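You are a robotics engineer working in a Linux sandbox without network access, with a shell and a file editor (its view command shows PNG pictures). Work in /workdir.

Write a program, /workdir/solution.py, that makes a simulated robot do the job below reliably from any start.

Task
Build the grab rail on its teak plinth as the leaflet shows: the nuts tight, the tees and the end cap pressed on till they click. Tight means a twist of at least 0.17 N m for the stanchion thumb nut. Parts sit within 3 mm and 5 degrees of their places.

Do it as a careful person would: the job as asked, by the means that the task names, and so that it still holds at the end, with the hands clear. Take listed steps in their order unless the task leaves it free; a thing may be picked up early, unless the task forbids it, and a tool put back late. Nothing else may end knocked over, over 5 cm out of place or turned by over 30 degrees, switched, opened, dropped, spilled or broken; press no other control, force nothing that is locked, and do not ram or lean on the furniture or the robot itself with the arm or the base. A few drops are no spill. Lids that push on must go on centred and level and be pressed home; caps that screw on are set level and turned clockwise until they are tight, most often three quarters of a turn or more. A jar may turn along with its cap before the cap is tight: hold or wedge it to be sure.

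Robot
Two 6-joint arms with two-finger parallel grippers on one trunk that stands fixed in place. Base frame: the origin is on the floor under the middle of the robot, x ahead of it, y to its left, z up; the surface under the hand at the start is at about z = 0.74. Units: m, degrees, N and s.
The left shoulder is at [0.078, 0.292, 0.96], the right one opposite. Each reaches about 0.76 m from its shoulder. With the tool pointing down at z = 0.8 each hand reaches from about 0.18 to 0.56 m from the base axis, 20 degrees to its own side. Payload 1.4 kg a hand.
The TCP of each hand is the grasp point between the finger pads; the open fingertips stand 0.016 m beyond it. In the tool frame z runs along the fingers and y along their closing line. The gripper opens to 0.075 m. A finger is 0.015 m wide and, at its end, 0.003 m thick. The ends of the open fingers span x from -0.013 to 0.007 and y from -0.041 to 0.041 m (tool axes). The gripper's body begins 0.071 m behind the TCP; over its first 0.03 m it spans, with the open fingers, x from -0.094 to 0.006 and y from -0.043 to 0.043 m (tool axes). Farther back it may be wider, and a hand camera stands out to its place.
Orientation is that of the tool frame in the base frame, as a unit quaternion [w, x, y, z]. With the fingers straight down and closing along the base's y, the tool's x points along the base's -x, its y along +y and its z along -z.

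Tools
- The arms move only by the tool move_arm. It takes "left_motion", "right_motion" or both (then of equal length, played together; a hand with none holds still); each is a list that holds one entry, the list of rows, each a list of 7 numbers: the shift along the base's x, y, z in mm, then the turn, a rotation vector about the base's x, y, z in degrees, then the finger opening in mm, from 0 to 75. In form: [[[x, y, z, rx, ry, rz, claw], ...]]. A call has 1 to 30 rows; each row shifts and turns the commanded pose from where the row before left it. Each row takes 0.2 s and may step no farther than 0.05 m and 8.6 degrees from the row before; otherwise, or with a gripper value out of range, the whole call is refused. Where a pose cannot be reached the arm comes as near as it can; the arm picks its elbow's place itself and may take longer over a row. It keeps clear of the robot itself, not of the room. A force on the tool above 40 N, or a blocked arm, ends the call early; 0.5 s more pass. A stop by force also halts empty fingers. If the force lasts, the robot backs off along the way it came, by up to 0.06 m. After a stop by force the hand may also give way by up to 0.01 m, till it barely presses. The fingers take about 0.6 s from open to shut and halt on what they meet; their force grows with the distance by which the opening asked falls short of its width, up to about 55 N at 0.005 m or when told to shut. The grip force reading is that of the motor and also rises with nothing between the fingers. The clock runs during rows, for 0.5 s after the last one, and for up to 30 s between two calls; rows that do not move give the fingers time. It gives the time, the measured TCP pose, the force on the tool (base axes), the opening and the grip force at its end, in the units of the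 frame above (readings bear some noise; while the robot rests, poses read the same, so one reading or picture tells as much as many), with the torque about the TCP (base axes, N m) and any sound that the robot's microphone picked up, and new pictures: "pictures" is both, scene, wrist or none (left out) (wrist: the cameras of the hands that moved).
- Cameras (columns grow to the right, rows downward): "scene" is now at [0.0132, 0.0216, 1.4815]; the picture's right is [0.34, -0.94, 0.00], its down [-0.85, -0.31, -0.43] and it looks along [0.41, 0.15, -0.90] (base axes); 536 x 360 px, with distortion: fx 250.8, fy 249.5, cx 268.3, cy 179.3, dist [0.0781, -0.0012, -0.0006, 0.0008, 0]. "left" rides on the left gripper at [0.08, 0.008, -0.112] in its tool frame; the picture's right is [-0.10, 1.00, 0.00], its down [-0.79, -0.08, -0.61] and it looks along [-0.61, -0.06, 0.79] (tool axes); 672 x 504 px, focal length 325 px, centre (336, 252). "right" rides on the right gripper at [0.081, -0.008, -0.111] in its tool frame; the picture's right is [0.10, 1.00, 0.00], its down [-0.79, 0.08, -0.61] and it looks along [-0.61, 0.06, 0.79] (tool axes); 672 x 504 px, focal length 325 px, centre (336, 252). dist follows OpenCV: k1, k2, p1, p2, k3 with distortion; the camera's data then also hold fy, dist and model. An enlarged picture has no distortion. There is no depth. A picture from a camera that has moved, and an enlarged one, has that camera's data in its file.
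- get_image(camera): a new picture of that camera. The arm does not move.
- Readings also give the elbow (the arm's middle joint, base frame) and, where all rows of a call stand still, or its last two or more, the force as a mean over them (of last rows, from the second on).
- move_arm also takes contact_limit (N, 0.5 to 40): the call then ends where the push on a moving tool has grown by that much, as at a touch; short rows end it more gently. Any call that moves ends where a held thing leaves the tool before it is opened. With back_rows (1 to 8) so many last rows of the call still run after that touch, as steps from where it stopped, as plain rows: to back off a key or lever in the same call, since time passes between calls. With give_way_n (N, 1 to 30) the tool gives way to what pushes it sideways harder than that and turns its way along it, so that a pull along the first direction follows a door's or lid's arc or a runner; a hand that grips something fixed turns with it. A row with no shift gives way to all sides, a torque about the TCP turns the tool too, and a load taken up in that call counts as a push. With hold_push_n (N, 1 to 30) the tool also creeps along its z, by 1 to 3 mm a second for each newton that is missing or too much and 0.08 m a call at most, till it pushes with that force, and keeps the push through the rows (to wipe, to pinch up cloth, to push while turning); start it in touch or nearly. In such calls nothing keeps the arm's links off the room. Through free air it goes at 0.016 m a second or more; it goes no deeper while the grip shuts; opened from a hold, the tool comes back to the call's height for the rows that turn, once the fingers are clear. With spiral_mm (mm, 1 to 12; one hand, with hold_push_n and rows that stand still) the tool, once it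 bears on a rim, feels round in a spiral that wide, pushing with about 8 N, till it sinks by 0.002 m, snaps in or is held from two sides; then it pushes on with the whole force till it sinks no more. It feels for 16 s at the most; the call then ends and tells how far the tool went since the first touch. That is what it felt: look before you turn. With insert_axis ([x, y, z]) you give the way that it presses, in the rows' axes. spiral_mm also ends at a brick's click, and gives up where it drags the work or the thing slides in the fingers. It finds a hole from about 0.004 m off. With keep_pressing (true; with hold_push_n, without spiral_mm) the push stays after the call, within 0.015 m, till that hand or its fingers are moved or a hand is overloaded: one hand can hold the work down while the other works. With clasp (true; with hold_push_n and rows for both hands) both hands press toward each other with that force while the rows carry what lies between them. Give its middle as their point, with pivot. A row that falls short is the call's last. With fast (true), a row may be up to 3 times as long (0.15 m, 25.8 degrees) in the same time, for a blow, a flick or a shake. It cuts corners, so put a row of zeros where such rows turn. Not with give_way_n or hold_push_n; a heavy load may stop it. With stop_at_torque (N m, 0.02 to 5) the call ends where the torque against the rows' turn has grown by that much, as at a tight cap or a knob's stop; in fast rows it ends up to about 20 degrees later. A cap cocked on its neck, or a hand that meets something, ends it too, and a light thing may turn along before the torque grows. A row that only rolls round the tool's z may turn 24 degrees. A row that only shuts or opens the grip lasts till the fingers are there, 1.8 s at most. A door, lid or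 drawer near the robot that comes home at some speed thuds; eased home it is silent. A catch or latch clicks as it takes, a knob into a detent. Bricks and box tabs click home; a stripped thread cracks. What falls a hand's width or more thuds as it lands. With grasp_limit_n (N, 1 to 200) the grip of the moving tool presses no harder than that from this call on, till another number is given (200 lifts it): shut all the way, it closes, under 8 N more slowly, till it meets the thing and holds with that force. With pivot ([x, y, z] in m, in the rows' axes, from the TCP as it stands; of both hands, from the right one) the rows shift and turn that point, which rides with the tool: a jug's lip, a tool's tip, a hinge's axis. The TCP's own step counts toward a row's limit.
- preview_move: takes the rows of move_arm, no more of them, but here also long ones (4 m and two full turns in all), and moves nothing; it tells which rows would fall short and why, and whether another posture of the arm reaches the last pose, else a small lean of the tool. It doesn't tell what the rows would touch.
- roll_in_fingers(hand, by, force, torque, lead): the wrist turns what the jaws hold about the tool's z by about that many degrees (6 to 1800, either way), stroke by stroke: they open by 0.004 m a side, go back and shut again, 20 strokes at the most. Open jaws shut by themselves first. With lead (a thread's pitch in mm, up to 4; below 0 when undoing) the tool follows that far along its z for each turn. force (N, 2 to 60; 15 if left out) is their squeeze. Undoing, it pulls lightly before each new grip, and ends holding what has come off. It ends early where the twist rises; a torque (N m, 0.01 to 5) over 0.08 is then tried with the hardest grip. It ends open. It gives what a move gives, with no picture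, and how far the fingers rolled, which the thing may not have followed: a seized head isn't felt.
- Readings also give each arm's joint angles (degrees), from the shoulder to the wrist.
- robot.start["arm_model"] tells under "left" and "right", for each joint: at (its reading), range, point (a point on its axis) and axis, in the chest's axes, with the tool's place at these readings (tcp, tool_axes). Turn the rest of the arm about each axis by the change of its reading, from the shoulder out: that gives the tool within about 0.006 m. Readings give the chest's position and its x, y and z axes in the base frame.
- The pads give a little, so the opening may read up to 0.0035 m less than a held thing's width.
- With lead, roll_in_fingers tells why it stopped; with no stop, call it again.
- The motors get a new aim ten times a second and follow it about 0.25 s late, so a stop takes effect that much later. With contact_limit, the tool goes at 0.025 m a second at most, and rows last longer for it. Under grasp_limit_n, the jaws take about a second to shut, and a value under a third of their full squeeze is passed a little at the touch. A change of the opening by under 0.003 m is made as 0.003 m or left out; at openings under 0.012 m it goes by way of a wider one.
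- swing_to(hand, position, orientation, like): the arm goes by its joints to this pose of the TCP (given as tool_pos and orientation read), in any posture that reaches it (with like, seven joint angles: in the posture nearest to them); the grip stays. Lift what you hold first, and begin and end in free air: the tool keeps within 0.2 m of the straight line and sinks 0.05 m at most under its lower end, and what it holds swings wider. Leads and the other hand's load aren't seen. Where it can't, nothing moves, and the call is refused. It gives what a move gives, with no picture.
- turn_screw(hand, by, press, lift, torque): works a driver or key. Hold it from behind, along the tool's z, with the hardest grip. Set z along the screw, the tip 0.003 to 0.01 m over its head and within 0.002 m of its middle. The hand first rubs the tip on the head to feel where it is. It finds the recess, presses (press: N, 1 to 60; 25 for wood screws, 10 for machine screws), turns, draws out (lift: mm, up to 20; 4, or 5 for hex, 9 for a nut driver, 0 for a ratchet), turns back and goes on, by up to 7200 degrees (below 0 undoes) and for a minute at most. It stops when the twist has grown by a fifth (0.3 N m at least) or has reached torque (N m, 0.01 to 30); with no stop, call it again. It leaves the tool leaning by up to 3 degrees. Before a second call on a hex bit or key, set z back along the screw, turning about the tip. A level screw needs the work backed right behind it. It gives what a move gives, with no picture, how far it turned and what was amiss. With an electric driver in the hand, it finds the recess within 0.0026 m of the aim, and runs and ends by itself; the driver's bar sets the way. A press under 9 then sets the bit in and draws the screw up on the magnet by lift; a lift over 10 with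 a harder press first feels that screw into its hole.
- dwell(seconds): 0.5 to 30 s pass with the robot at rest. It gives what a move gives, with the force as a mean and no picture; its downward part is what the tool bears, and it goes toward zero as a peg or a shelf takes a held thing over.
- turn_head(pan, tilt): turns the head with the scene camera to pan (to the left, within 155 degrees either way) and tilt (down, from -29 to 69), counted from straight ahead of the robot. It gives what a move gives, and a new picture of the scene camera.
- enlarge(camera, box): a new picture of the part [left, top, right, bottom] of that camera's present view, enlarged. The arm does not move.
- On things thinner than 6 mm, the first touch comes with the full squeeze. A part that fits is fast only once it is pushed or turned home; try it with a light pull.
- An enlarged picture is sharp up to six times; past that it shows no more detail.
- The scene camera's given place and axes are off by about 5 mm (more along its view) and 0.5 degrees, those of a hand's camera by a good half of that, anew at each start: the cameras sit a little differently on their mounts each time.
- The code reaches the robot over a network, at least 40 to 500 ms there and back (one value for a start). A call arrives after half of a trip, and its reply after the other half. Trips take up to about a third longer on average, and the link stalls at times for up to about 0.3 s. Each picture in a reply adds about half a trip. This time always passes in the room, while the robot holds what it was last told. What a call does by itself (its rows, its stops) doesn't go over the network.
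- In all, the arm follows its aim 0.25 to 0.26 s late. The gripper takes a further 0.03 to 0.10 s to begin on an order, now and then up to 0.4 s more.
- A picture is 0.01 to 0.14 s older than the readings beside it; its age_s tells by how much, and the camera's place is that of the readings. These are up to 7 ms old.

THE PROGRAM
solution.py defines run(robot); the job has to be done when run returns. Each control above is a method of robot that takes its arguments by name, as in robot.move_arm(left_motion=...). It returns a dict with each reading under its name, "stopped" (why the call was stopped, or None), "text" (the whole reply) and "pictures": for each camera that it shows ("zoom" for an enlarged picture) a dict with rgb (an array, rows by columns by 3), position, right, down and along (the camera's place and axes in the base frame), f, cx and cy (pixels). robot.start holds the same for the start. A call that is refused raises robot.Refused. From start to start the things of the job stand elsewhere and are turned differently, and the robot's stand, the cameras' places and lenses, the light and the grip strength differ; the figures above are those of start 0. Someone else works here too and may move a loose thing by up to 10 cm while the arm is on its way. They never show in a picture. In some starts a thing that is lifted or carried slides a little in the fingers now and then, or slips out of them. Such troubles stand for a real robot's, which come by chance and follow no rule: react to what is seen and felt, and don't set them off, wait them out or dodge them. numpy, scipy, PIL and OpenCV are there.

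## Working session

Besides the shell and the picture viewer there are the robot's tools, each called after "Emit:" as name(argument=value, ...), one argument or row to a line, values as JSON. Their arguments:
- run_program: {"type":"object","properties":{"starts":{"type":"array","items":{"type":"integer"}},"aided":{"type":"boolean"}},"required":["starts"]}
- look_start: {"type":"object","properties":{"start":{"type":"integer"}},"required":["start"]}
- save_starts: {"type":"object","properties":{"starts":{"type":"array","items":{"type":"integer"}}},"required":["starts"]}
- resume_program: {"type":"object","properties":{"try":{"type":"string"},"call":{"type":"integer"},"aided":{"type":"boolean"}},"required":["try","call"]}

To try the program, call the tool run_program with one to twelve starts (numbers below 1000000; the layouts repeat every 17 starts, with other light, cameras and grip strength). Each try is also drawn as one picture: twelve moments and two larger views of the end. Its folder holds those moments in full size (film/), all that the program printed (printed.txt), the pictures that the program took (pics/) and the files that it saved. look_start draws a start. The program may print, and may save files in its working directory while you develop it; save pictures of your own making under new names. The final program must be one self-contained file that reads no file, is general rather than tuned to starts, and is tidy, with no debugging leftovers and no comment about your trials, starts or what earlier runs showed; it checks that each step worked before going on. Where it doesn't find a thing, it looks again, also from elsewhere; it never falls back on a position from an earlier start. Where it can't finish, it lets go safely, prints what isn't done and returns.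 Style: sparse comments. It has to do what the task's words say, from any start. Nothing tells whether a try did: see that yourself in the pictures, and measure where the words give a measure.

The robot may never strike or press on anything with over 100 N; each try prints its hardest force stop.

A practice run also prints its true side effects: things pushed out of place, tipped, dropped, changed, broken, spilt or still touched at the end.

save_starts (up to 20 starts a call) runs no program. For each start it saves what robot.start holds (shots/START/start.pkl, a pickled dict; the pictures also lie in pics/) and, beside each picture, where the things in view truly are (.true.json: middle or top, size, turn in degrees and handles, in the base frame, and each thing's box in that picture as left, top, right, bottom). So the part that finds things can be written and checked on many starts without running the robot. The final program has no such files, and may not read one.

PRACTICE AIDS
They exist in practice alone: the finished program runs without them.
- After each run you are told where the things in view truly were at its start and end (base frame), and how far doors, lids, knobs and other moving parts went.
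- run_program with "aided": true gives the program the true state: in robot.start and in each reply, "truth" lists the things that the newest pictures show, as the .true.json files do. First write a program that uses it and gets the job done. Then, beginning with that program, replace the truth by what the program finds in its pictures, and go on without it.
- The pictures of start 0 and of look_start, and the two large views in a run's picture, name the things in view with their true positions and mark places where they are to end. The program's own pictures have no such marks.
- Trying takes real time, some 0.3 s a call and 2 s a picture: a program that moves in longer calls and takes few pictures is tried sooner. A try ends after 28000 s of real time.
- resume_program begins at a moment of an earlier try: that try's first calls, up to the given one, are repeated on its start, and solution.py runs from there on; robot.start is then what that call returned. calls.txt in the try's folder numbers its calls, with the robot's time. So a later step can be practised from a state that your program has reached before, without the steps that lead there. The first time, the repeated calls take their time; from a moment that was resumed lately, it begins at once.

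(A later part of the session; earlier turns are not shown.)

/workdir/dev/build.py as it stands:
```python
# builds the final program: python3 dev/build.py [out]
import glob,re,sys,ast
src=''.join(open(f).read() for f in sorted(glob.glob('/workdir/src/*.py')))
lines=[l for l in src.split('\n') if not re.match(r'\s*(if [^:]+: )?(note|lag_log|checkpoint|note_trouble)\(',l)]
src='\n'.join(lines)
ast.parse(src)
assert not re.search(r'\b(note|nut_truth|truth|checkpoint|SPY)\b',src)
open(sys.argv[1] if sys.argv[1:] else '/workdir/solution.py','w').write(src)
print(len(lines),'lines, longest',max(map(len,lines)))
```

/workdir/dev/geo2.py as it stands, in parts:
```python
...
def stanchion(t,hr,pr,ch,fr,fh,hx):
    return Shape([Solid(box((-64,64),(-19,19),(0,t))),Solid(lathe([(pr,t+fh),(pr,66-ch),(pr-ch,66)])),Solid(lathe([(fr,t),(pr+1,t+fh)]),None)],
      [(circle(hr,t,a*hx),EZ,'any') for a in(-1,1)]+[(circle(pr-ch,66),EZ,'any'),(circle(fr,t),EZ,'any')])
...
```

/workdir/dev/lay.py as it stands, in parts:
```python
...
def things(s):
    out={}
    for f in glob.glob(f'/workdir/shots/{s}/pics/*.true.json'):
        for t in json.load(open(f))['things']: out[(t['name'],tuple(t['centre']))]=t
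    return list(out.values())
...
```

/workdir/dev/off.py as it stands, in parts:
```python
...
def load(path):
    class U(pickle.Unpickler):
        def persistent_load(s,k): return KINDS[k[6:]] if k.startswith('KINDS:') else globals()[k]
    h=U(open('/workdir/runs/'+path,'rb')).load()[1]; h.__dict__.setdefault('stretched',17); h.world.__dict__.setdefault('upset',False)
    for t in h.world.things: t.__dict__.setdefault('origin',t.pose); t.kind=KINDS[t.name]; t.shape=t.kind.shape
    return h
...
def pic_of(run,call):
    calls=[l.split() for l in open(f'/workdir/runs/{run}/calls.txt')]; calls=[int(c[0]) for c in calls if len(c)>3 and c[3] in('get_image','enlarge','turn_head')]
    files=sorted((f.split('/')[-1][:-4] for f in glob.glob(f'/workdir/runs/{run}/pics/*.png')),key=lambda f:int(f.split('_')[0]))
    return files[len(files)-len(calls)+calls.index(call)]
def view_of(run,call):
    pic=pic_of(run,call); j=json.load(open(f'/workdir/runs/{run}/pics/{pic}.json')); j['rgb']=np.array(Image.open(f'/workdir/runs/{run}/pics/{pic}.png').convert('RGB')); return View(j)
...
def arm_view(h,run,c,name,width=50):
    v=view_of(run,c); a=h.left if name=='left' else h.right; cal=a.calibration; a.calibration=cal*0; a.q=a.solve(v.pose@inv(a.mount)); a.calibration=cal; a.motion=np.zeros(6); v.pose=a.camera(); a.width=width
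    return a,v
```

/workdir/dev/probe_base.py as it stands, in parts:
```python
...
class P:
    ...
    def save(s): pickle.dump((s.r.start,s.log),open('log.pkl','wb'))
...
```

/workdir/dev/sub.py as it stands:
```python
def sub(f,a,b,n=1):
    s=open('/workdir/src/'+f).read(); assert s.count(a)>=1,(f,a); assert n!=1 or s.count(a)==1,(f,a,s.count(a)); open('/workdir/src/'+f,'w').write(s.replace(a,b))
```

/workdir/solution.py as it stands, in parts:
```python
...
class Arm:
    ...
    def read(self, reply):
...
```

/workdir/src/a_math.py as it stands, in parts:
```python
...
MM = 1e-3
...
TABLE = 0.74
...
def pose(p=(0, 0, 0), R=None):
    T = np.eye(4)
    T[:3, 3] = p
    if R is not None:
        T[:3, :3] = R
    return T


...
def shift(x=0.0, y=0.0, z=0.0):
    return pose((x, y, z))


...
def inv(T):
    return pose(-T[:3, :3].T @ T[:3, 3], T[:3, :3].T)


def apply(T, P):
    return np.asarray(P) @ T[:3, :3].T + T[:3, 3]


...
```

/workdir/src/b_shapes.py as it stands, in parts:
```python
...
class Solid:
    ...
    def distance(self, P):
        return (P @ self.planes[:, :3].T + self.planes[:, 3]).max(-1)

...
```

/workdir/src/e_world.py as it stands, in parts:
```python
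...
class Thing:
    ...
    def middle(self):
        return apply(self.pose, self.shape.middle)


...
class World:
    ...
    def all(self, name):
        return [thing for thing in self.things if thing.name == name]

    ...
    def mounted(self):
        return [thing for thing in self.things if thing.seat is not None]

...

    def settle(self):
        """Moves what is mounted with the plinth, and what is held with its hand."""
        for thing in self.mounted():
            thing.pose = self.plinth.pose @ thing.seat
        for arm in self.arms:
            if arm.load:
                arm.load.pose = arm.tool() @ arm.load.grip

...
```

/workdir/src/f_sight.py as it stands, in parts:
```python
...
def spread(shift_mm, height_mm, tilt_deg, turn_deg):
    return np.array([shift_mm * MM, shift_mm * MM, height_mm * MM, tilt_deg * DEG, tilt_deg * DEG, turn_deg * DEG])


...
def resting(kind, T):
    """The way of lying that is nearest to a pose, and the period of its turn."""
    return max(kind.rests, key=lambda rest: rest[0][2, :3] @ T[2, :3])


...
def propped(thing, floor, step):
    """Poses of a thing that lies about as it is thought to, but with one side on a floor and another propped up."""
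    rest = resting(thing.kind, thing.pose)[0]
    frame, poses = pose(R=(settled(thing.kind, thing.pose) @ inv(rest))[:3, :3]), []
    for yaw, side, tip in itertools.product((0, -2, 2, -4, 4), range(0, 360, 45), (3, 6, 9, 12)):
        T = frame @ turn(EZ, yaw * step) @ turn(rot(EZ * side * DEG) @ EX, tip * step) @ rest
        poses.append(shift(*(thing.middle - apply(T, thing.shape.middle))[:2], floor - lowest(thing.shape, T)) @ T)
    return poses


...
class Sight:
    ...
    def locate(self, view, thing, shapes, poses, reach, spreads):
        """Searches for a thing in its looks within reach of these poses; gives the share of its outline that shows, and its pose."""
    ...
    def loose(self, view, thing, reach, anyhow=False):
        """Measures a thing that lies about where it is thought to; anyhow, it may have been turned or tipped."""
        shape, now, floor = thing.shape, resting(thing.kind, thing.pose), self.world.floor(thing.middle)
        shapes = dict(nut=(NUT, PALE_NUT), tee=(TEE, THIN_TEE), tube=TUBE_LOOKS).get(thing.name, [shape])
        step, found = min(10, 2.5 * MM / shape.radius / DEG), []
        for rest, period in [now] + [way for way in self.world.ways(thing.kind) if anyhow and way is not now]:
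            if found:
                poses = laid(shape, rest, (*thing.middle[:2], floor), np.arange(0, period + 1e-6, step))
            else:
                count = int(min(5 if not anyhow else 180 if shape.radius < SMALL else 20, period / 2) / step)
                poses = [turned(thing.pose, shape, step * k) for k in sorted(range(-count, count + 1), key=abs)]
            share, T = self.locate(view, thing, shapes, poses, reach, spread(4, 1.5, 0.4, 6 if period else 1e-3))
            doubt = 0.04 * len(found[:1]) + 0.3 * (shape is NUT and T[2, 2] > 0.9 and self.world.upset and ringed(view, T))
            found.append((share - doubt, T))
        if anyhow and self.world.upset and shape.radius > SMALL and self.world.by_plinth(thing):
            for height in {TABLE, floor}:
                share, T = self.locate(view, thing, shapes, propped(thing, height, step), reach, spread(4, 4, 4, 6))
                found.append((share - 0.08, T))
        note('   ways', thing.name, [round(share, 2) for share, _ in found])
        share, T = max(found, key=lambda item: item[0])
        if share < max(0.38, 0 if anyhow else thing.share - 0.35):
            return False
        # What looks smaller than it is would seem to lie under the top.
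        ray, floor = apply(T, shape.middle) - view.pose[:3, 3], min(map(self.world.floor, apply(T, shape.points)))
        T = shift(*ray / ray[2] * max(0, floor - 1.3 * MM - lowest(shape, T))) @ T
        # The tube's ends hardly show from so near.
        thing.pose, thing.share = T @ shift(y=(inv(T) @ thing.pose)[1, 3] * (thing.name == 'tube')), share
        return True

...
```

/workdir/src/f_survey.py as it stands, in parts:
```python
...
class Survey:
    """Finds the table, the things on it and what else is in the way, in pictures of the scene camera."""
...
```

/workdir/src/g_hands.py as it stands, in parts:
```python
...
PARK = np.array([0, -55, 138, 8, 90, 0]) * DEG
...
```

```bash
cd /workdir; cmp solution.py bak/solution_083.py && echo same; python3 - <<'EOF'
from PIL import Image
import glob
L=[('086_start7',c) for c in (113,186,188,190,192,209)]
ims=[Image.open(f'/workdir/runs/{r}/fits/{c:04d}.jpg').resize((600,450)) for r,c in L]
exec(open('/workdir/dev/off.py').read())
for r,c in (('086_start10',58),('086_start10',60),('086_start7',178)):
    ims.append(Image.fromarray(view_of(r,c).rgb.astype('uint8')).resize((600,450)))
S=Image.new('RGB',(1800,1350))
for k,i in enumerate(ims): S.paste(i,(k%3*600,k//3*450))
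S.save('/workdir/pics/m.png')
EOF
awk '{n=substr($1,2)+0; if(n>=186&&n<=194) print}' runs/086_start7/all.txt | grep -v REPLY | cut -c1-150
```

```text
same
[186 305s]    fit stanchion share 0.58 n 71 [ 0.1 -1.1  0.2] [ 0.   0.  -1.1]
[186 305s]    fit stanchion share 0.49 n 60 [ 1.7 -1.  -0.2] [-0.1  0.  -1.3]
[186 305s]    fit stanchion share 0.70 n 86 [0.8 0.4 0.6] [-0.4  0.   1.1]
[186 305s]    fit stanchion share 0.16 n 25 [-0.2 -0.5 -0.1] [ 0.  -0.  -0.4]
[186 305s]    fit stanchion share 0.19 n 30 [ 1.3 -0.8 -0.1] [-0. -0. -2.]
[186 305s]    fit stanchion share 0.12 n 23 [-0.2 -0.6 -0. ] [0.  0.  0.7]
[186 305s]    fit stanchion share 0.79 n 98 [ 0.9 -0.6 -0.6] [ 2.5 -0.3  1.2]
[186 305s]    fit stanchion share 0.80 n 99 [ 0.8  0.1 -1.2] [ 0.3  0.7 -0.5]
[186 305s]    fit stanchion share 0.81 n 100 [ 0.9  2.3 -0.3] [ 2.5 -0.2  1.2]
[186 305s]    ways stanchion [0.7, 0.15, 0.73]
[187 310s]    travel right None [-0.2 -0.1  0.4 -0.2  0.2 -0.1] [ -8.6  26.4 116.   39.8  54.   87.7]
[188 310s]    fit stanchion share 0.52 n 63 [ 0.2  0.1 -0.2] [-0.  -0.   2.1]
[188 310s]    fit stanchion share 0.52 n 63 [-0.7  1.1 -0.2] [-0.   0.   0.2]
[188 310s]    fit stanchion share 0.55 n 67 [-0.3 -1.6 -0.6] [0.1 0.  0.2]
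[188 310s]    fit stanchion share 0.19 n 30 [-0.6 -0.2  0.2] [-0.  -0.   1.1]
[188 310s]    fit stanchion share 0.19 n 33 [-0.6  1.3 -0.4] [ 0.1  0.  -0.5]
[188 310s]    fit stanchion share 0.19 n 37 [-0.   1.5 -0.1] [ 0.  0. -3.]
[188 310s]    fit stanchion share 0.71 n 66 [-1.2  1.5 -2.6] [0.4 0.  0.2]
[188 310s]    fit stanchion share 0.76 n 98 [ 0.5  0.3 -0.2] [ 0.8  0.7 -0.6]
[188 310s]    fit stanchion share 0.59 n 70 [-0.1 -0.9 -1.6] [3.7 0.9 0.7]
[188 310s]    ways stanchion [0.55, 0.15, 0.68]
[189 314s]    travel right None [-0.2 -0.2  0.6 -0.1  0.1 -0. ] [-15.1  27.2 112.4  48.6  49.5  79.1]
[190 314s]    fit stanchion share 0.42 n 45 [1.8 0.6 0.1] [-0.  -0.   0.9]
[190 314s]    fit stanchion share 0.58 n 63 [0.7 0.7 0.2] [-0.  -0.   1.9]
[190 314s]    fit stanchion share 0.41 n 42 [1.1 0.2 0. ] [0.  0.  1.1]
[190 314s]    fit stanchion share 0.22 n 32 [-1.1 -0.7  0.2] [-0.   0.   0.3]
[190 314s]    fit stanchion share 0.22 n 31 [-0.7 -0.4 -0. ] [-0.   0.   0.7]
[190 314s]    fit stanchion share 0.18 n 34 [1.4 0.3 0.1] [-0.1 -0.  -2.3]
[190 314s]    fit stanchion share 0.81 n 95 [ 0.4  1.2 -2.4] [0.1 0.3 0.9]
[190 314s]    fit stanchion share 0.44 n 55 [ 0.4 -0.3 -0.9] [0.3 0.7 0.4]
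[190 314s]    fit stanchion share 0.35 n 58 [-1.   1.1 -2.7] [ 0.4 -0.4  0. ]
[190 314s]    ways stanchion [0.58, 0.18, 0.73]
[191 319s]    run 1 [ 0.1 -0.4 -0.1] [  2.  26. -28. -36.  17. -26.]
[192 319s]    fit stanchion share 0.46 n 61 [-1.4 -0.7 -0.3] [ 0. -0. -0.]
[192 319s]    fit stanchion share 0.46 n 60 [-0.4 -0.6 -0.4] [ 0.  -0.   1.9]
[192 319s]    fit stanchion share 0.45 n 59 [ 0.8 -1.5 -0.2] [-0.   0.  -0.1]
[192 319s]    ways stanchion [0.46]
[193 322s]    run 2 [-2.4  1.2 -2.5] [-11. -32. -33.  -6.  -6.   4.]
[194 326s] pick stanchion [ 11.7 -11.7  17.2] [ 0.5 -8.8 11.9] [-3.2 55.2 95.2 48.5 41.9 85.2]
[194 326s] TROUBLE lay Failed no room for the right hand @ lay>bring>fetch>pick>run_up 
```

View /workdir/pics/m.png

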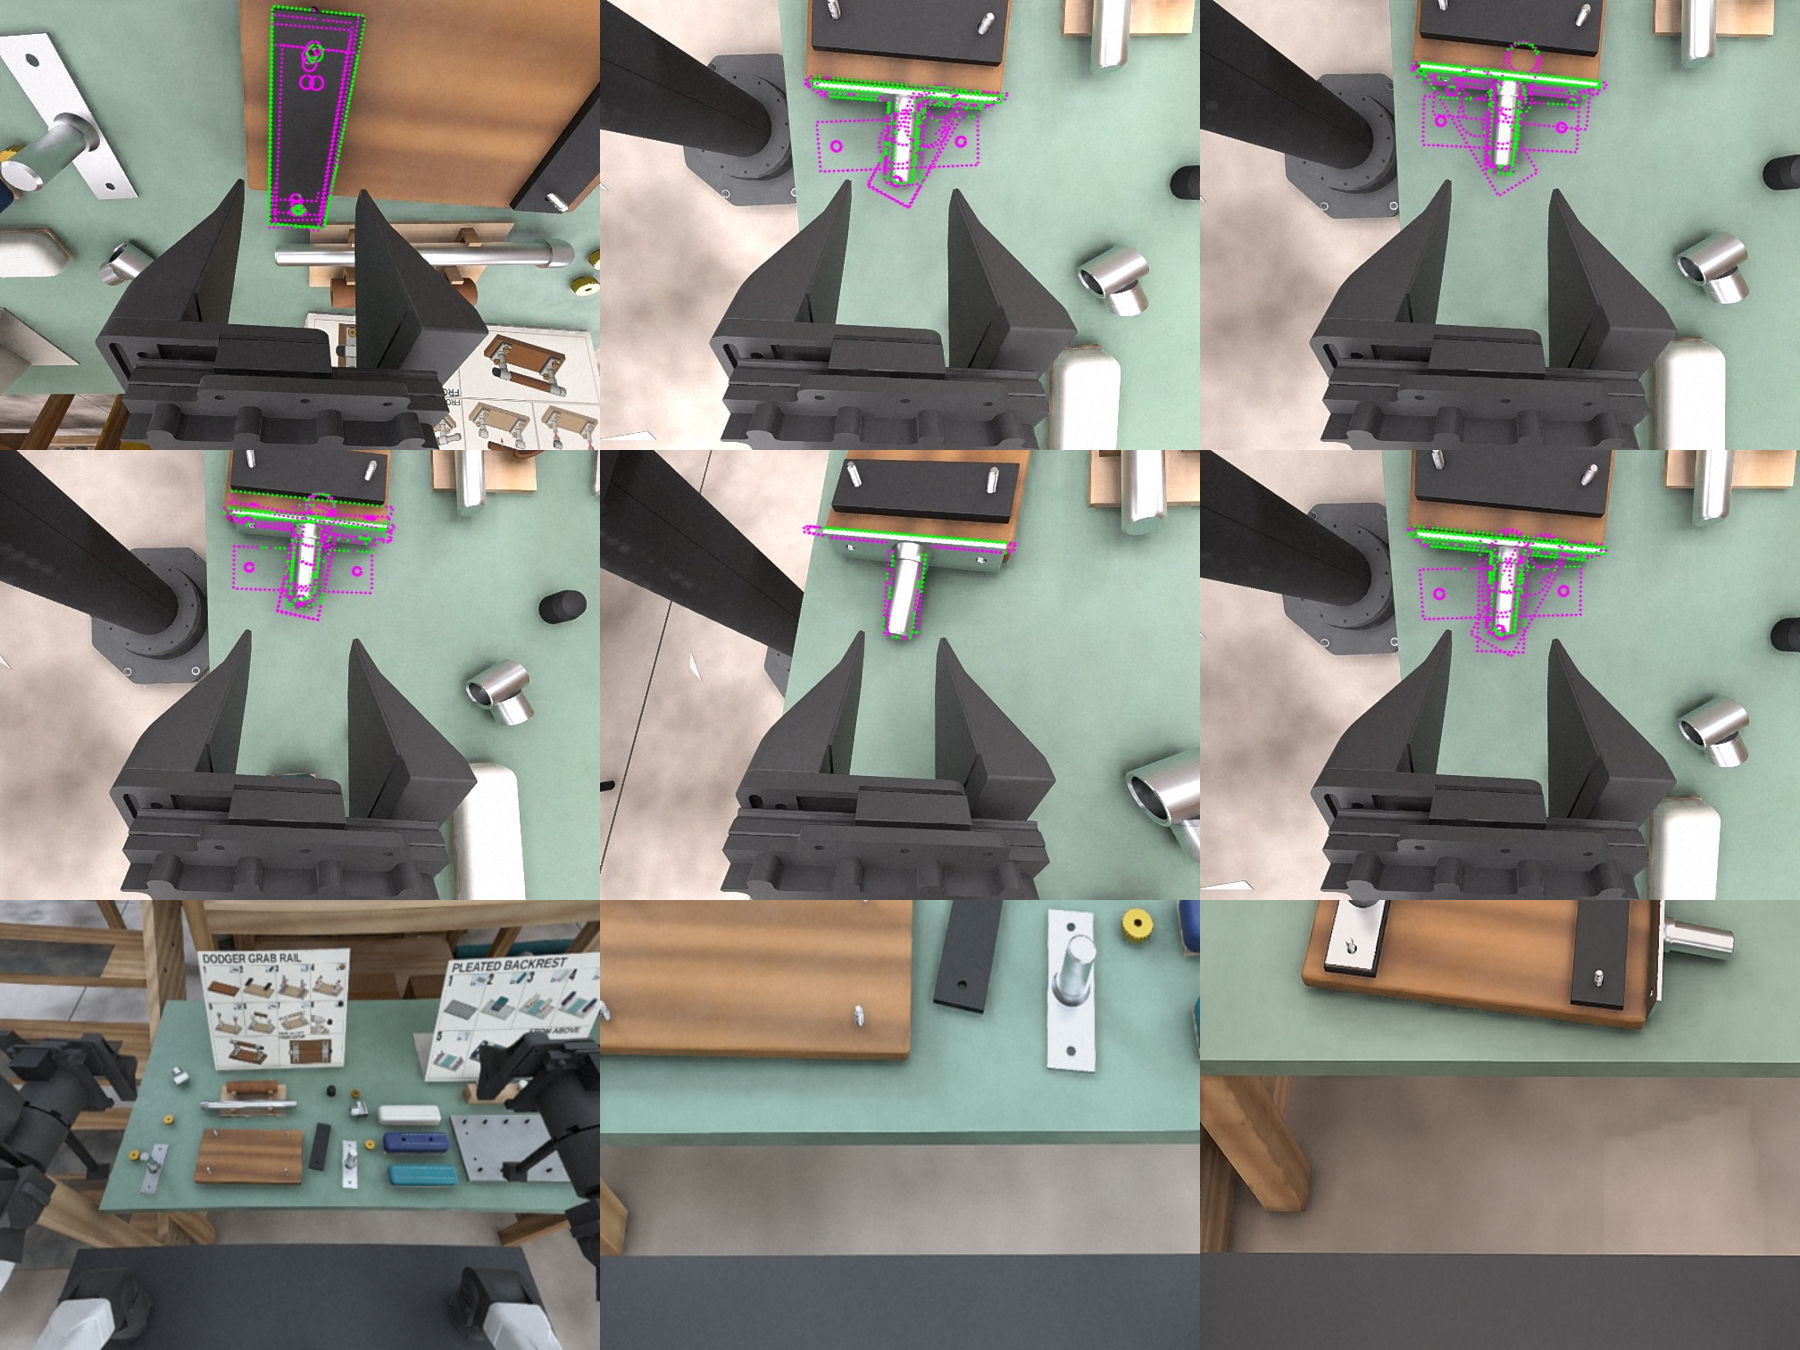

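```bash
cd /workdir; python3 - <<'EOF'
exec(open('/workdir/dev/sub.py').read())
sub('e_world.py',"""    def settle(self):
""","""    def bears(self, shape, T, play):
        \"\"\"Whether a shape could lie at a pose: it cuts into nothing, and what it touches lies round its middle.\"\"\"
        P = apply(T, shape.skin)
        gaps = np.min([P[:, 2] - TABLE] + [solid.distance(apply(inv(thing.pose), P))
                                           for thing in (self.plinth, *self.mounted()) for solid in thing.shape.solids], 0)
        feet = np.float32(P[gaps < play, :2])
        return abs(gaps.min()) < play and cv2.pointPolygonTest(cv2.convexHull(feet), apply(T, shape.middle)[:2].tolist(), True) > -play

    def settle(self):
""")
sub('f_sight.py',"""    for yaw, side, tip in itertools.product((0, -2, 2, -4, 4), range(0, 360, 45), (3, 6, 9, 12)):
""","""    for yaw, (side, tip) in itertools.product((0, -2, 2, -4, 4), [(0, 0), *itertools.product(range(0, 360, 45), (3, 6, 9, 12))]):
""")
sub('f_sight.py',"""                share, T = self.locate(view, thing, shapes, propped(thing, height, step), reach, spread(4, 4, 4, 6))
                found.append((share - 0.08, T))
""","""                if poses := [T for T in propped(thing, height, step) if self.world.bears(shape, T, 9 * MM)]:
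                    share, T = self.locate(view, thing, shapes, poses, reach, spread(4, 4, 4, 6))
                    found.append(((share - 0.08) * self.world.bears(shape, T, 4 * MM), T))
""")
EOF
cat > dev/t_prop2.py <<'EOF'
exec(open('/workdir/dev/off.py').read())
import time
np.set_printoptions(precision=1,suppress=True)
def note(*a):
    if 'ways' in a[0]: print(*a,end=' ')
def surveyed(h,run,c):
    w=h.world
    for a in h.arms: a.q=PARK.copy()
    S=Survey(view_of(run,c),[view_of(run,c+k) for k in range(1,7)],w)
    for t in S.things: t.pose=shift(*w.skew)@t.pose
    w.things=[w.plinth]+w.mounted()+[t for t in S.things[1:] if t.seat is None]
for run,ck,sv,name,arm,calls,o in (('085_start401',5,32,'stanchion','left',(40,42,44),160),('085_start401',5,100,'stanchion','right',(111,114,117),160),('086_start7',3,103,'pad','right',(113,115,117),0),
      ('086_start7',5,176,'stanchion','right',(186,188,190,192),0),('086_start7',5,199,'stanchion','right',(209,211),0)):
    h=load(f'{run}/ck_{ck}.pkl'); h.world.upset=True; surveyed(h,run,sv+o)
    t=[t for t in h.world.all(name) if t.seat is None][0]; print(run,name,'survey',t.middle/MM)
    for c in calls:
        v=view_of(run,c+o); a='left' if 'left' in pic_of(run,c+o) else 'right'
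        for x in h.arms: x.q=PARK.copy()
        _,v=arm_view(h,run,c+o,a); t0=time.time(); ok=h.sight.loose(v,t,22*MM,True)
        print(c,ok,t.middle/MM,'tilt %.1f'%math.degrees(math.acos(min(1,t.pose[2,:3]@resting(t.kind,t.pose)[0][2,:3]))),'%.1fs'%(time.time()-t0))
EOF
timeout 400 python3 dev/t_prop2.py
```

```text
085_start401 stanchion survey [377.5 -12.7 755. ]
   ways stanchion [0.58, 0.14, 0.65] 40 True [379.8  -8.1 766.8] tilt 18.9 2.6s
   ways stanchion [0.79, 0.5, np.float64(0.0)] 42 True [381.7  -4.8 767.3] tilt 19.0 2.7s
   ways stanchion [0.72, 0.41, np.float64(0.0)] 44 True [380.4  -6.7 768.3] tilt 19.0 3.3s
085_start401 stanchion survey [427.6 -26.1 773. ]
   ways stanchion [0.74, 0.4] 111 True [440.1 -27.2 773.1] tilt 0.2 1.3s
   ways stanchion [0.85, 0.27] 114 True [433.7 -21.7 772. ] tilt 0.2 1.1s
   ways stanchion [0.71, 0.44] 117 True [439.7 -27.4 772.8] tilt 0.4 1.2s
086_start7 pad survey [435.9 -74.2 767. ]
   ways pad [0.44, np.float64(0.0), 0.87] 113 True [426.9 -73.  788.2] tilt 2.4 1.5s
   ways pad [0.96] 115 True [425.5 -69.9 789.4] tilt 2.4 0.2s
   ways pad [0.97] 117 True [426.7 -73.  788.5] tilt 2.3 0.4s
086_start7 stanchion survey [ 405.5 -148.7  755. ]
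   ways stanchion [0.76, 0.15, 0.71] 186 True [ 408.9 -149.5  755.4] tilt 0.5 1.2s
   ways stanchion [0.72, 0.16, np.float64(0.0)] 188 True [ 408.1 -150.   755. ] tilt 0.5 1.3s
   ways stanchion [0.78, 0.2, 0.71] 190 True [ 407.6 -149.6  754.7] tilt 0.5 1.3s
   ways stanchion [0.82, 0.16, 0.74] 192 True [ 408.1 -146.9  754.1] tilt 0.5 1.4s
086_start7 stanchion survey [ 405.5 -148.7  755. ]
   ways stanchion [0.75, 0.15, 0.72] 209 True [ 408.8 -149.2  755.2] tilt 0.4 1.3s
   ways stanchion [0.82, 0.19, 0.8] 211 True [ 408.  -147.2  755.4] tilt 0.8 1.5s
```

```bash
cd /workdir; cp -r src bak/src_19; python3 dev/build.py bak/solution_087.py && diff bak/solution_083.py bak/solution_087.py; python3 -m pyflakes bak/solution_087.py 2>&1 | head; grep -nE "note\(|open\(|pickle|truth|checkpoint|lag_log" bak/solution_087.py; awk 'length>160' bak/solution_087.py | wc -l
```

```text
2645 lines, longest 156
716c716
<     Kind('stanchion', STANCHION, [(FLAT, 180)], [((0, 0, 48), EZ, 22, (-2, 2))], True, [(lying(19.3, EX, 97.5), 360)]),
---
>     Kind('stanchion', STANCHION, [(FLAT, 180)], [((0, 0, h), EZ, 22, (-2, 2)) for h in (48, 36, 25)], True, [(lying(19.3, EX, 97.5), 360)], bias=2),
759c759,762
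<         if kind.round and abs(axis[2]) > 0.95:
---
>         fallen = kind.name == 'stanchion' and axis[2] < 0.8
>         if kind.name == 'stanchion' and rank and not fallen:
>             break
>         if kind.round and abs(axis[2]) > 0.996:
761,762d763
<         elif abs(axis[2]) > 0.3:
<             lines = []
766c767
<             lines = [(side * axis, 0) for side in SIDES]
---
>             lines = [(side * axis, 0) for side in SIDES if abs(axis[2]) < 0.3]
769a771,772
>             if fallen and STANCHION.solids[0].distance(apply(inv(T) @ tool, FINGERS[0].skin)).min() < 5 * MM:
>                 continue
824a828,838
>     def by_plinth(self, thing):
>         return PLINTH.solids[0].distance(apply(inv(self.plinth.pose) @ thing.pose, thing.shape.skin)).min() < 6 * MM
> 
>     def bears(self, shape, T, play):
>         """Whether a shape could lie at a pose: it cuts into nothing, and what it touches lies round its middle."""
>         P = apply(T, shape.skin)
>         gaps = np.min([P[:, 2] - TABLE] + [solid.distance(apply(inv(thing.pose), P))
>                                            for thing in (self.plinth, *self.mounted()) for solid in thing.shape.solids], 0)
>         feet = np.float32(P[gaps < play, :2])
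>         return abs(gaps.min()) < play and cv2.pointPolygonTest(cv2.convexHull(feet), apply(T, shape.middle)[:2].tolist(), True) > -play
> 
971a986,995
> def propped(thing, floor, step):
>     """Poses of a thing that lies about as it is thought to, but with one side on a floor and another propped up."""
>     rest = resting(thing.kind, thing.pose)[0]
>     frame, poses = pose(R=(settled(thing.kind, thing.pose) @ inv(rest))[:3, :3]), []
>     for yaw, (side, tip) in itertools.product((0, -2, 2, -4, 4), [(0, 0), *itertools.product(range(0, 360, 45), (3, 6, 9, 12))]):
>         T = frame @ turn(EZ, yaw * step) @ turn(rot(EZ * side * DEG) @ EX, tip * step) @ rest
>         poses.append(shift(*(thing.middle - apply(T, thing.shape.middle))[:2], floor - lowest(thing.shape, T)) @ T)
>     return poses
> 
> 
1109a1134,1138
>         if anyhow and self.world.upset and shape.radius > SMALL and self.world.by_plinth(thing):
>             for height in {TABLE, floor}:
>                 if poses := [T for T in propped(thing, height, step) if self.world.bears(shape, T, 9 * MM)]:
>                     share, T = self.locate(view, thing, shapes, poses, reach, spread(4, 4, 4, 6))
>                     found.append(((share - 0.08) * self.world.bears(shape, T, 4 * MM), T))
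1114c1143
<         ray = apply(T, shape.middle) - view.pose[:3, 3]
---
>         ray, floor = apply(T, shape.middle) - view.pose[:3, 3], min(map(self.world.floor, apply(T, shape.points)))
1856c1885,1890
<     def plan(self, thing, final, toward):
---
>     def look_closer(self, thing):
>         for arm in sorted(self.arms, key=lambda arm: norm(arm.points[0] - thing.middle)):
>             if not arm.busy and not arm.load and self.overlook(arm, thing.middle):
>                 return self.sight.loose(self.look_at(arm, thing, 28 * MM), thing, 22 * MM, anyhow=True)
> 
>     def plan(self, thing, final, toward, looked=False):
1875a1910,1911
>         if not looked and self.look_closer(thing):
>             return self.plan(thing, final, toward, True)
python3.13: No module named pyflakes
0
```

```bash
cd /workdir; cp bak/solution_087.py solution.py; python3 -c "import solution; print('imports')"; rm -rf __pycache__
```

```text
imports
```

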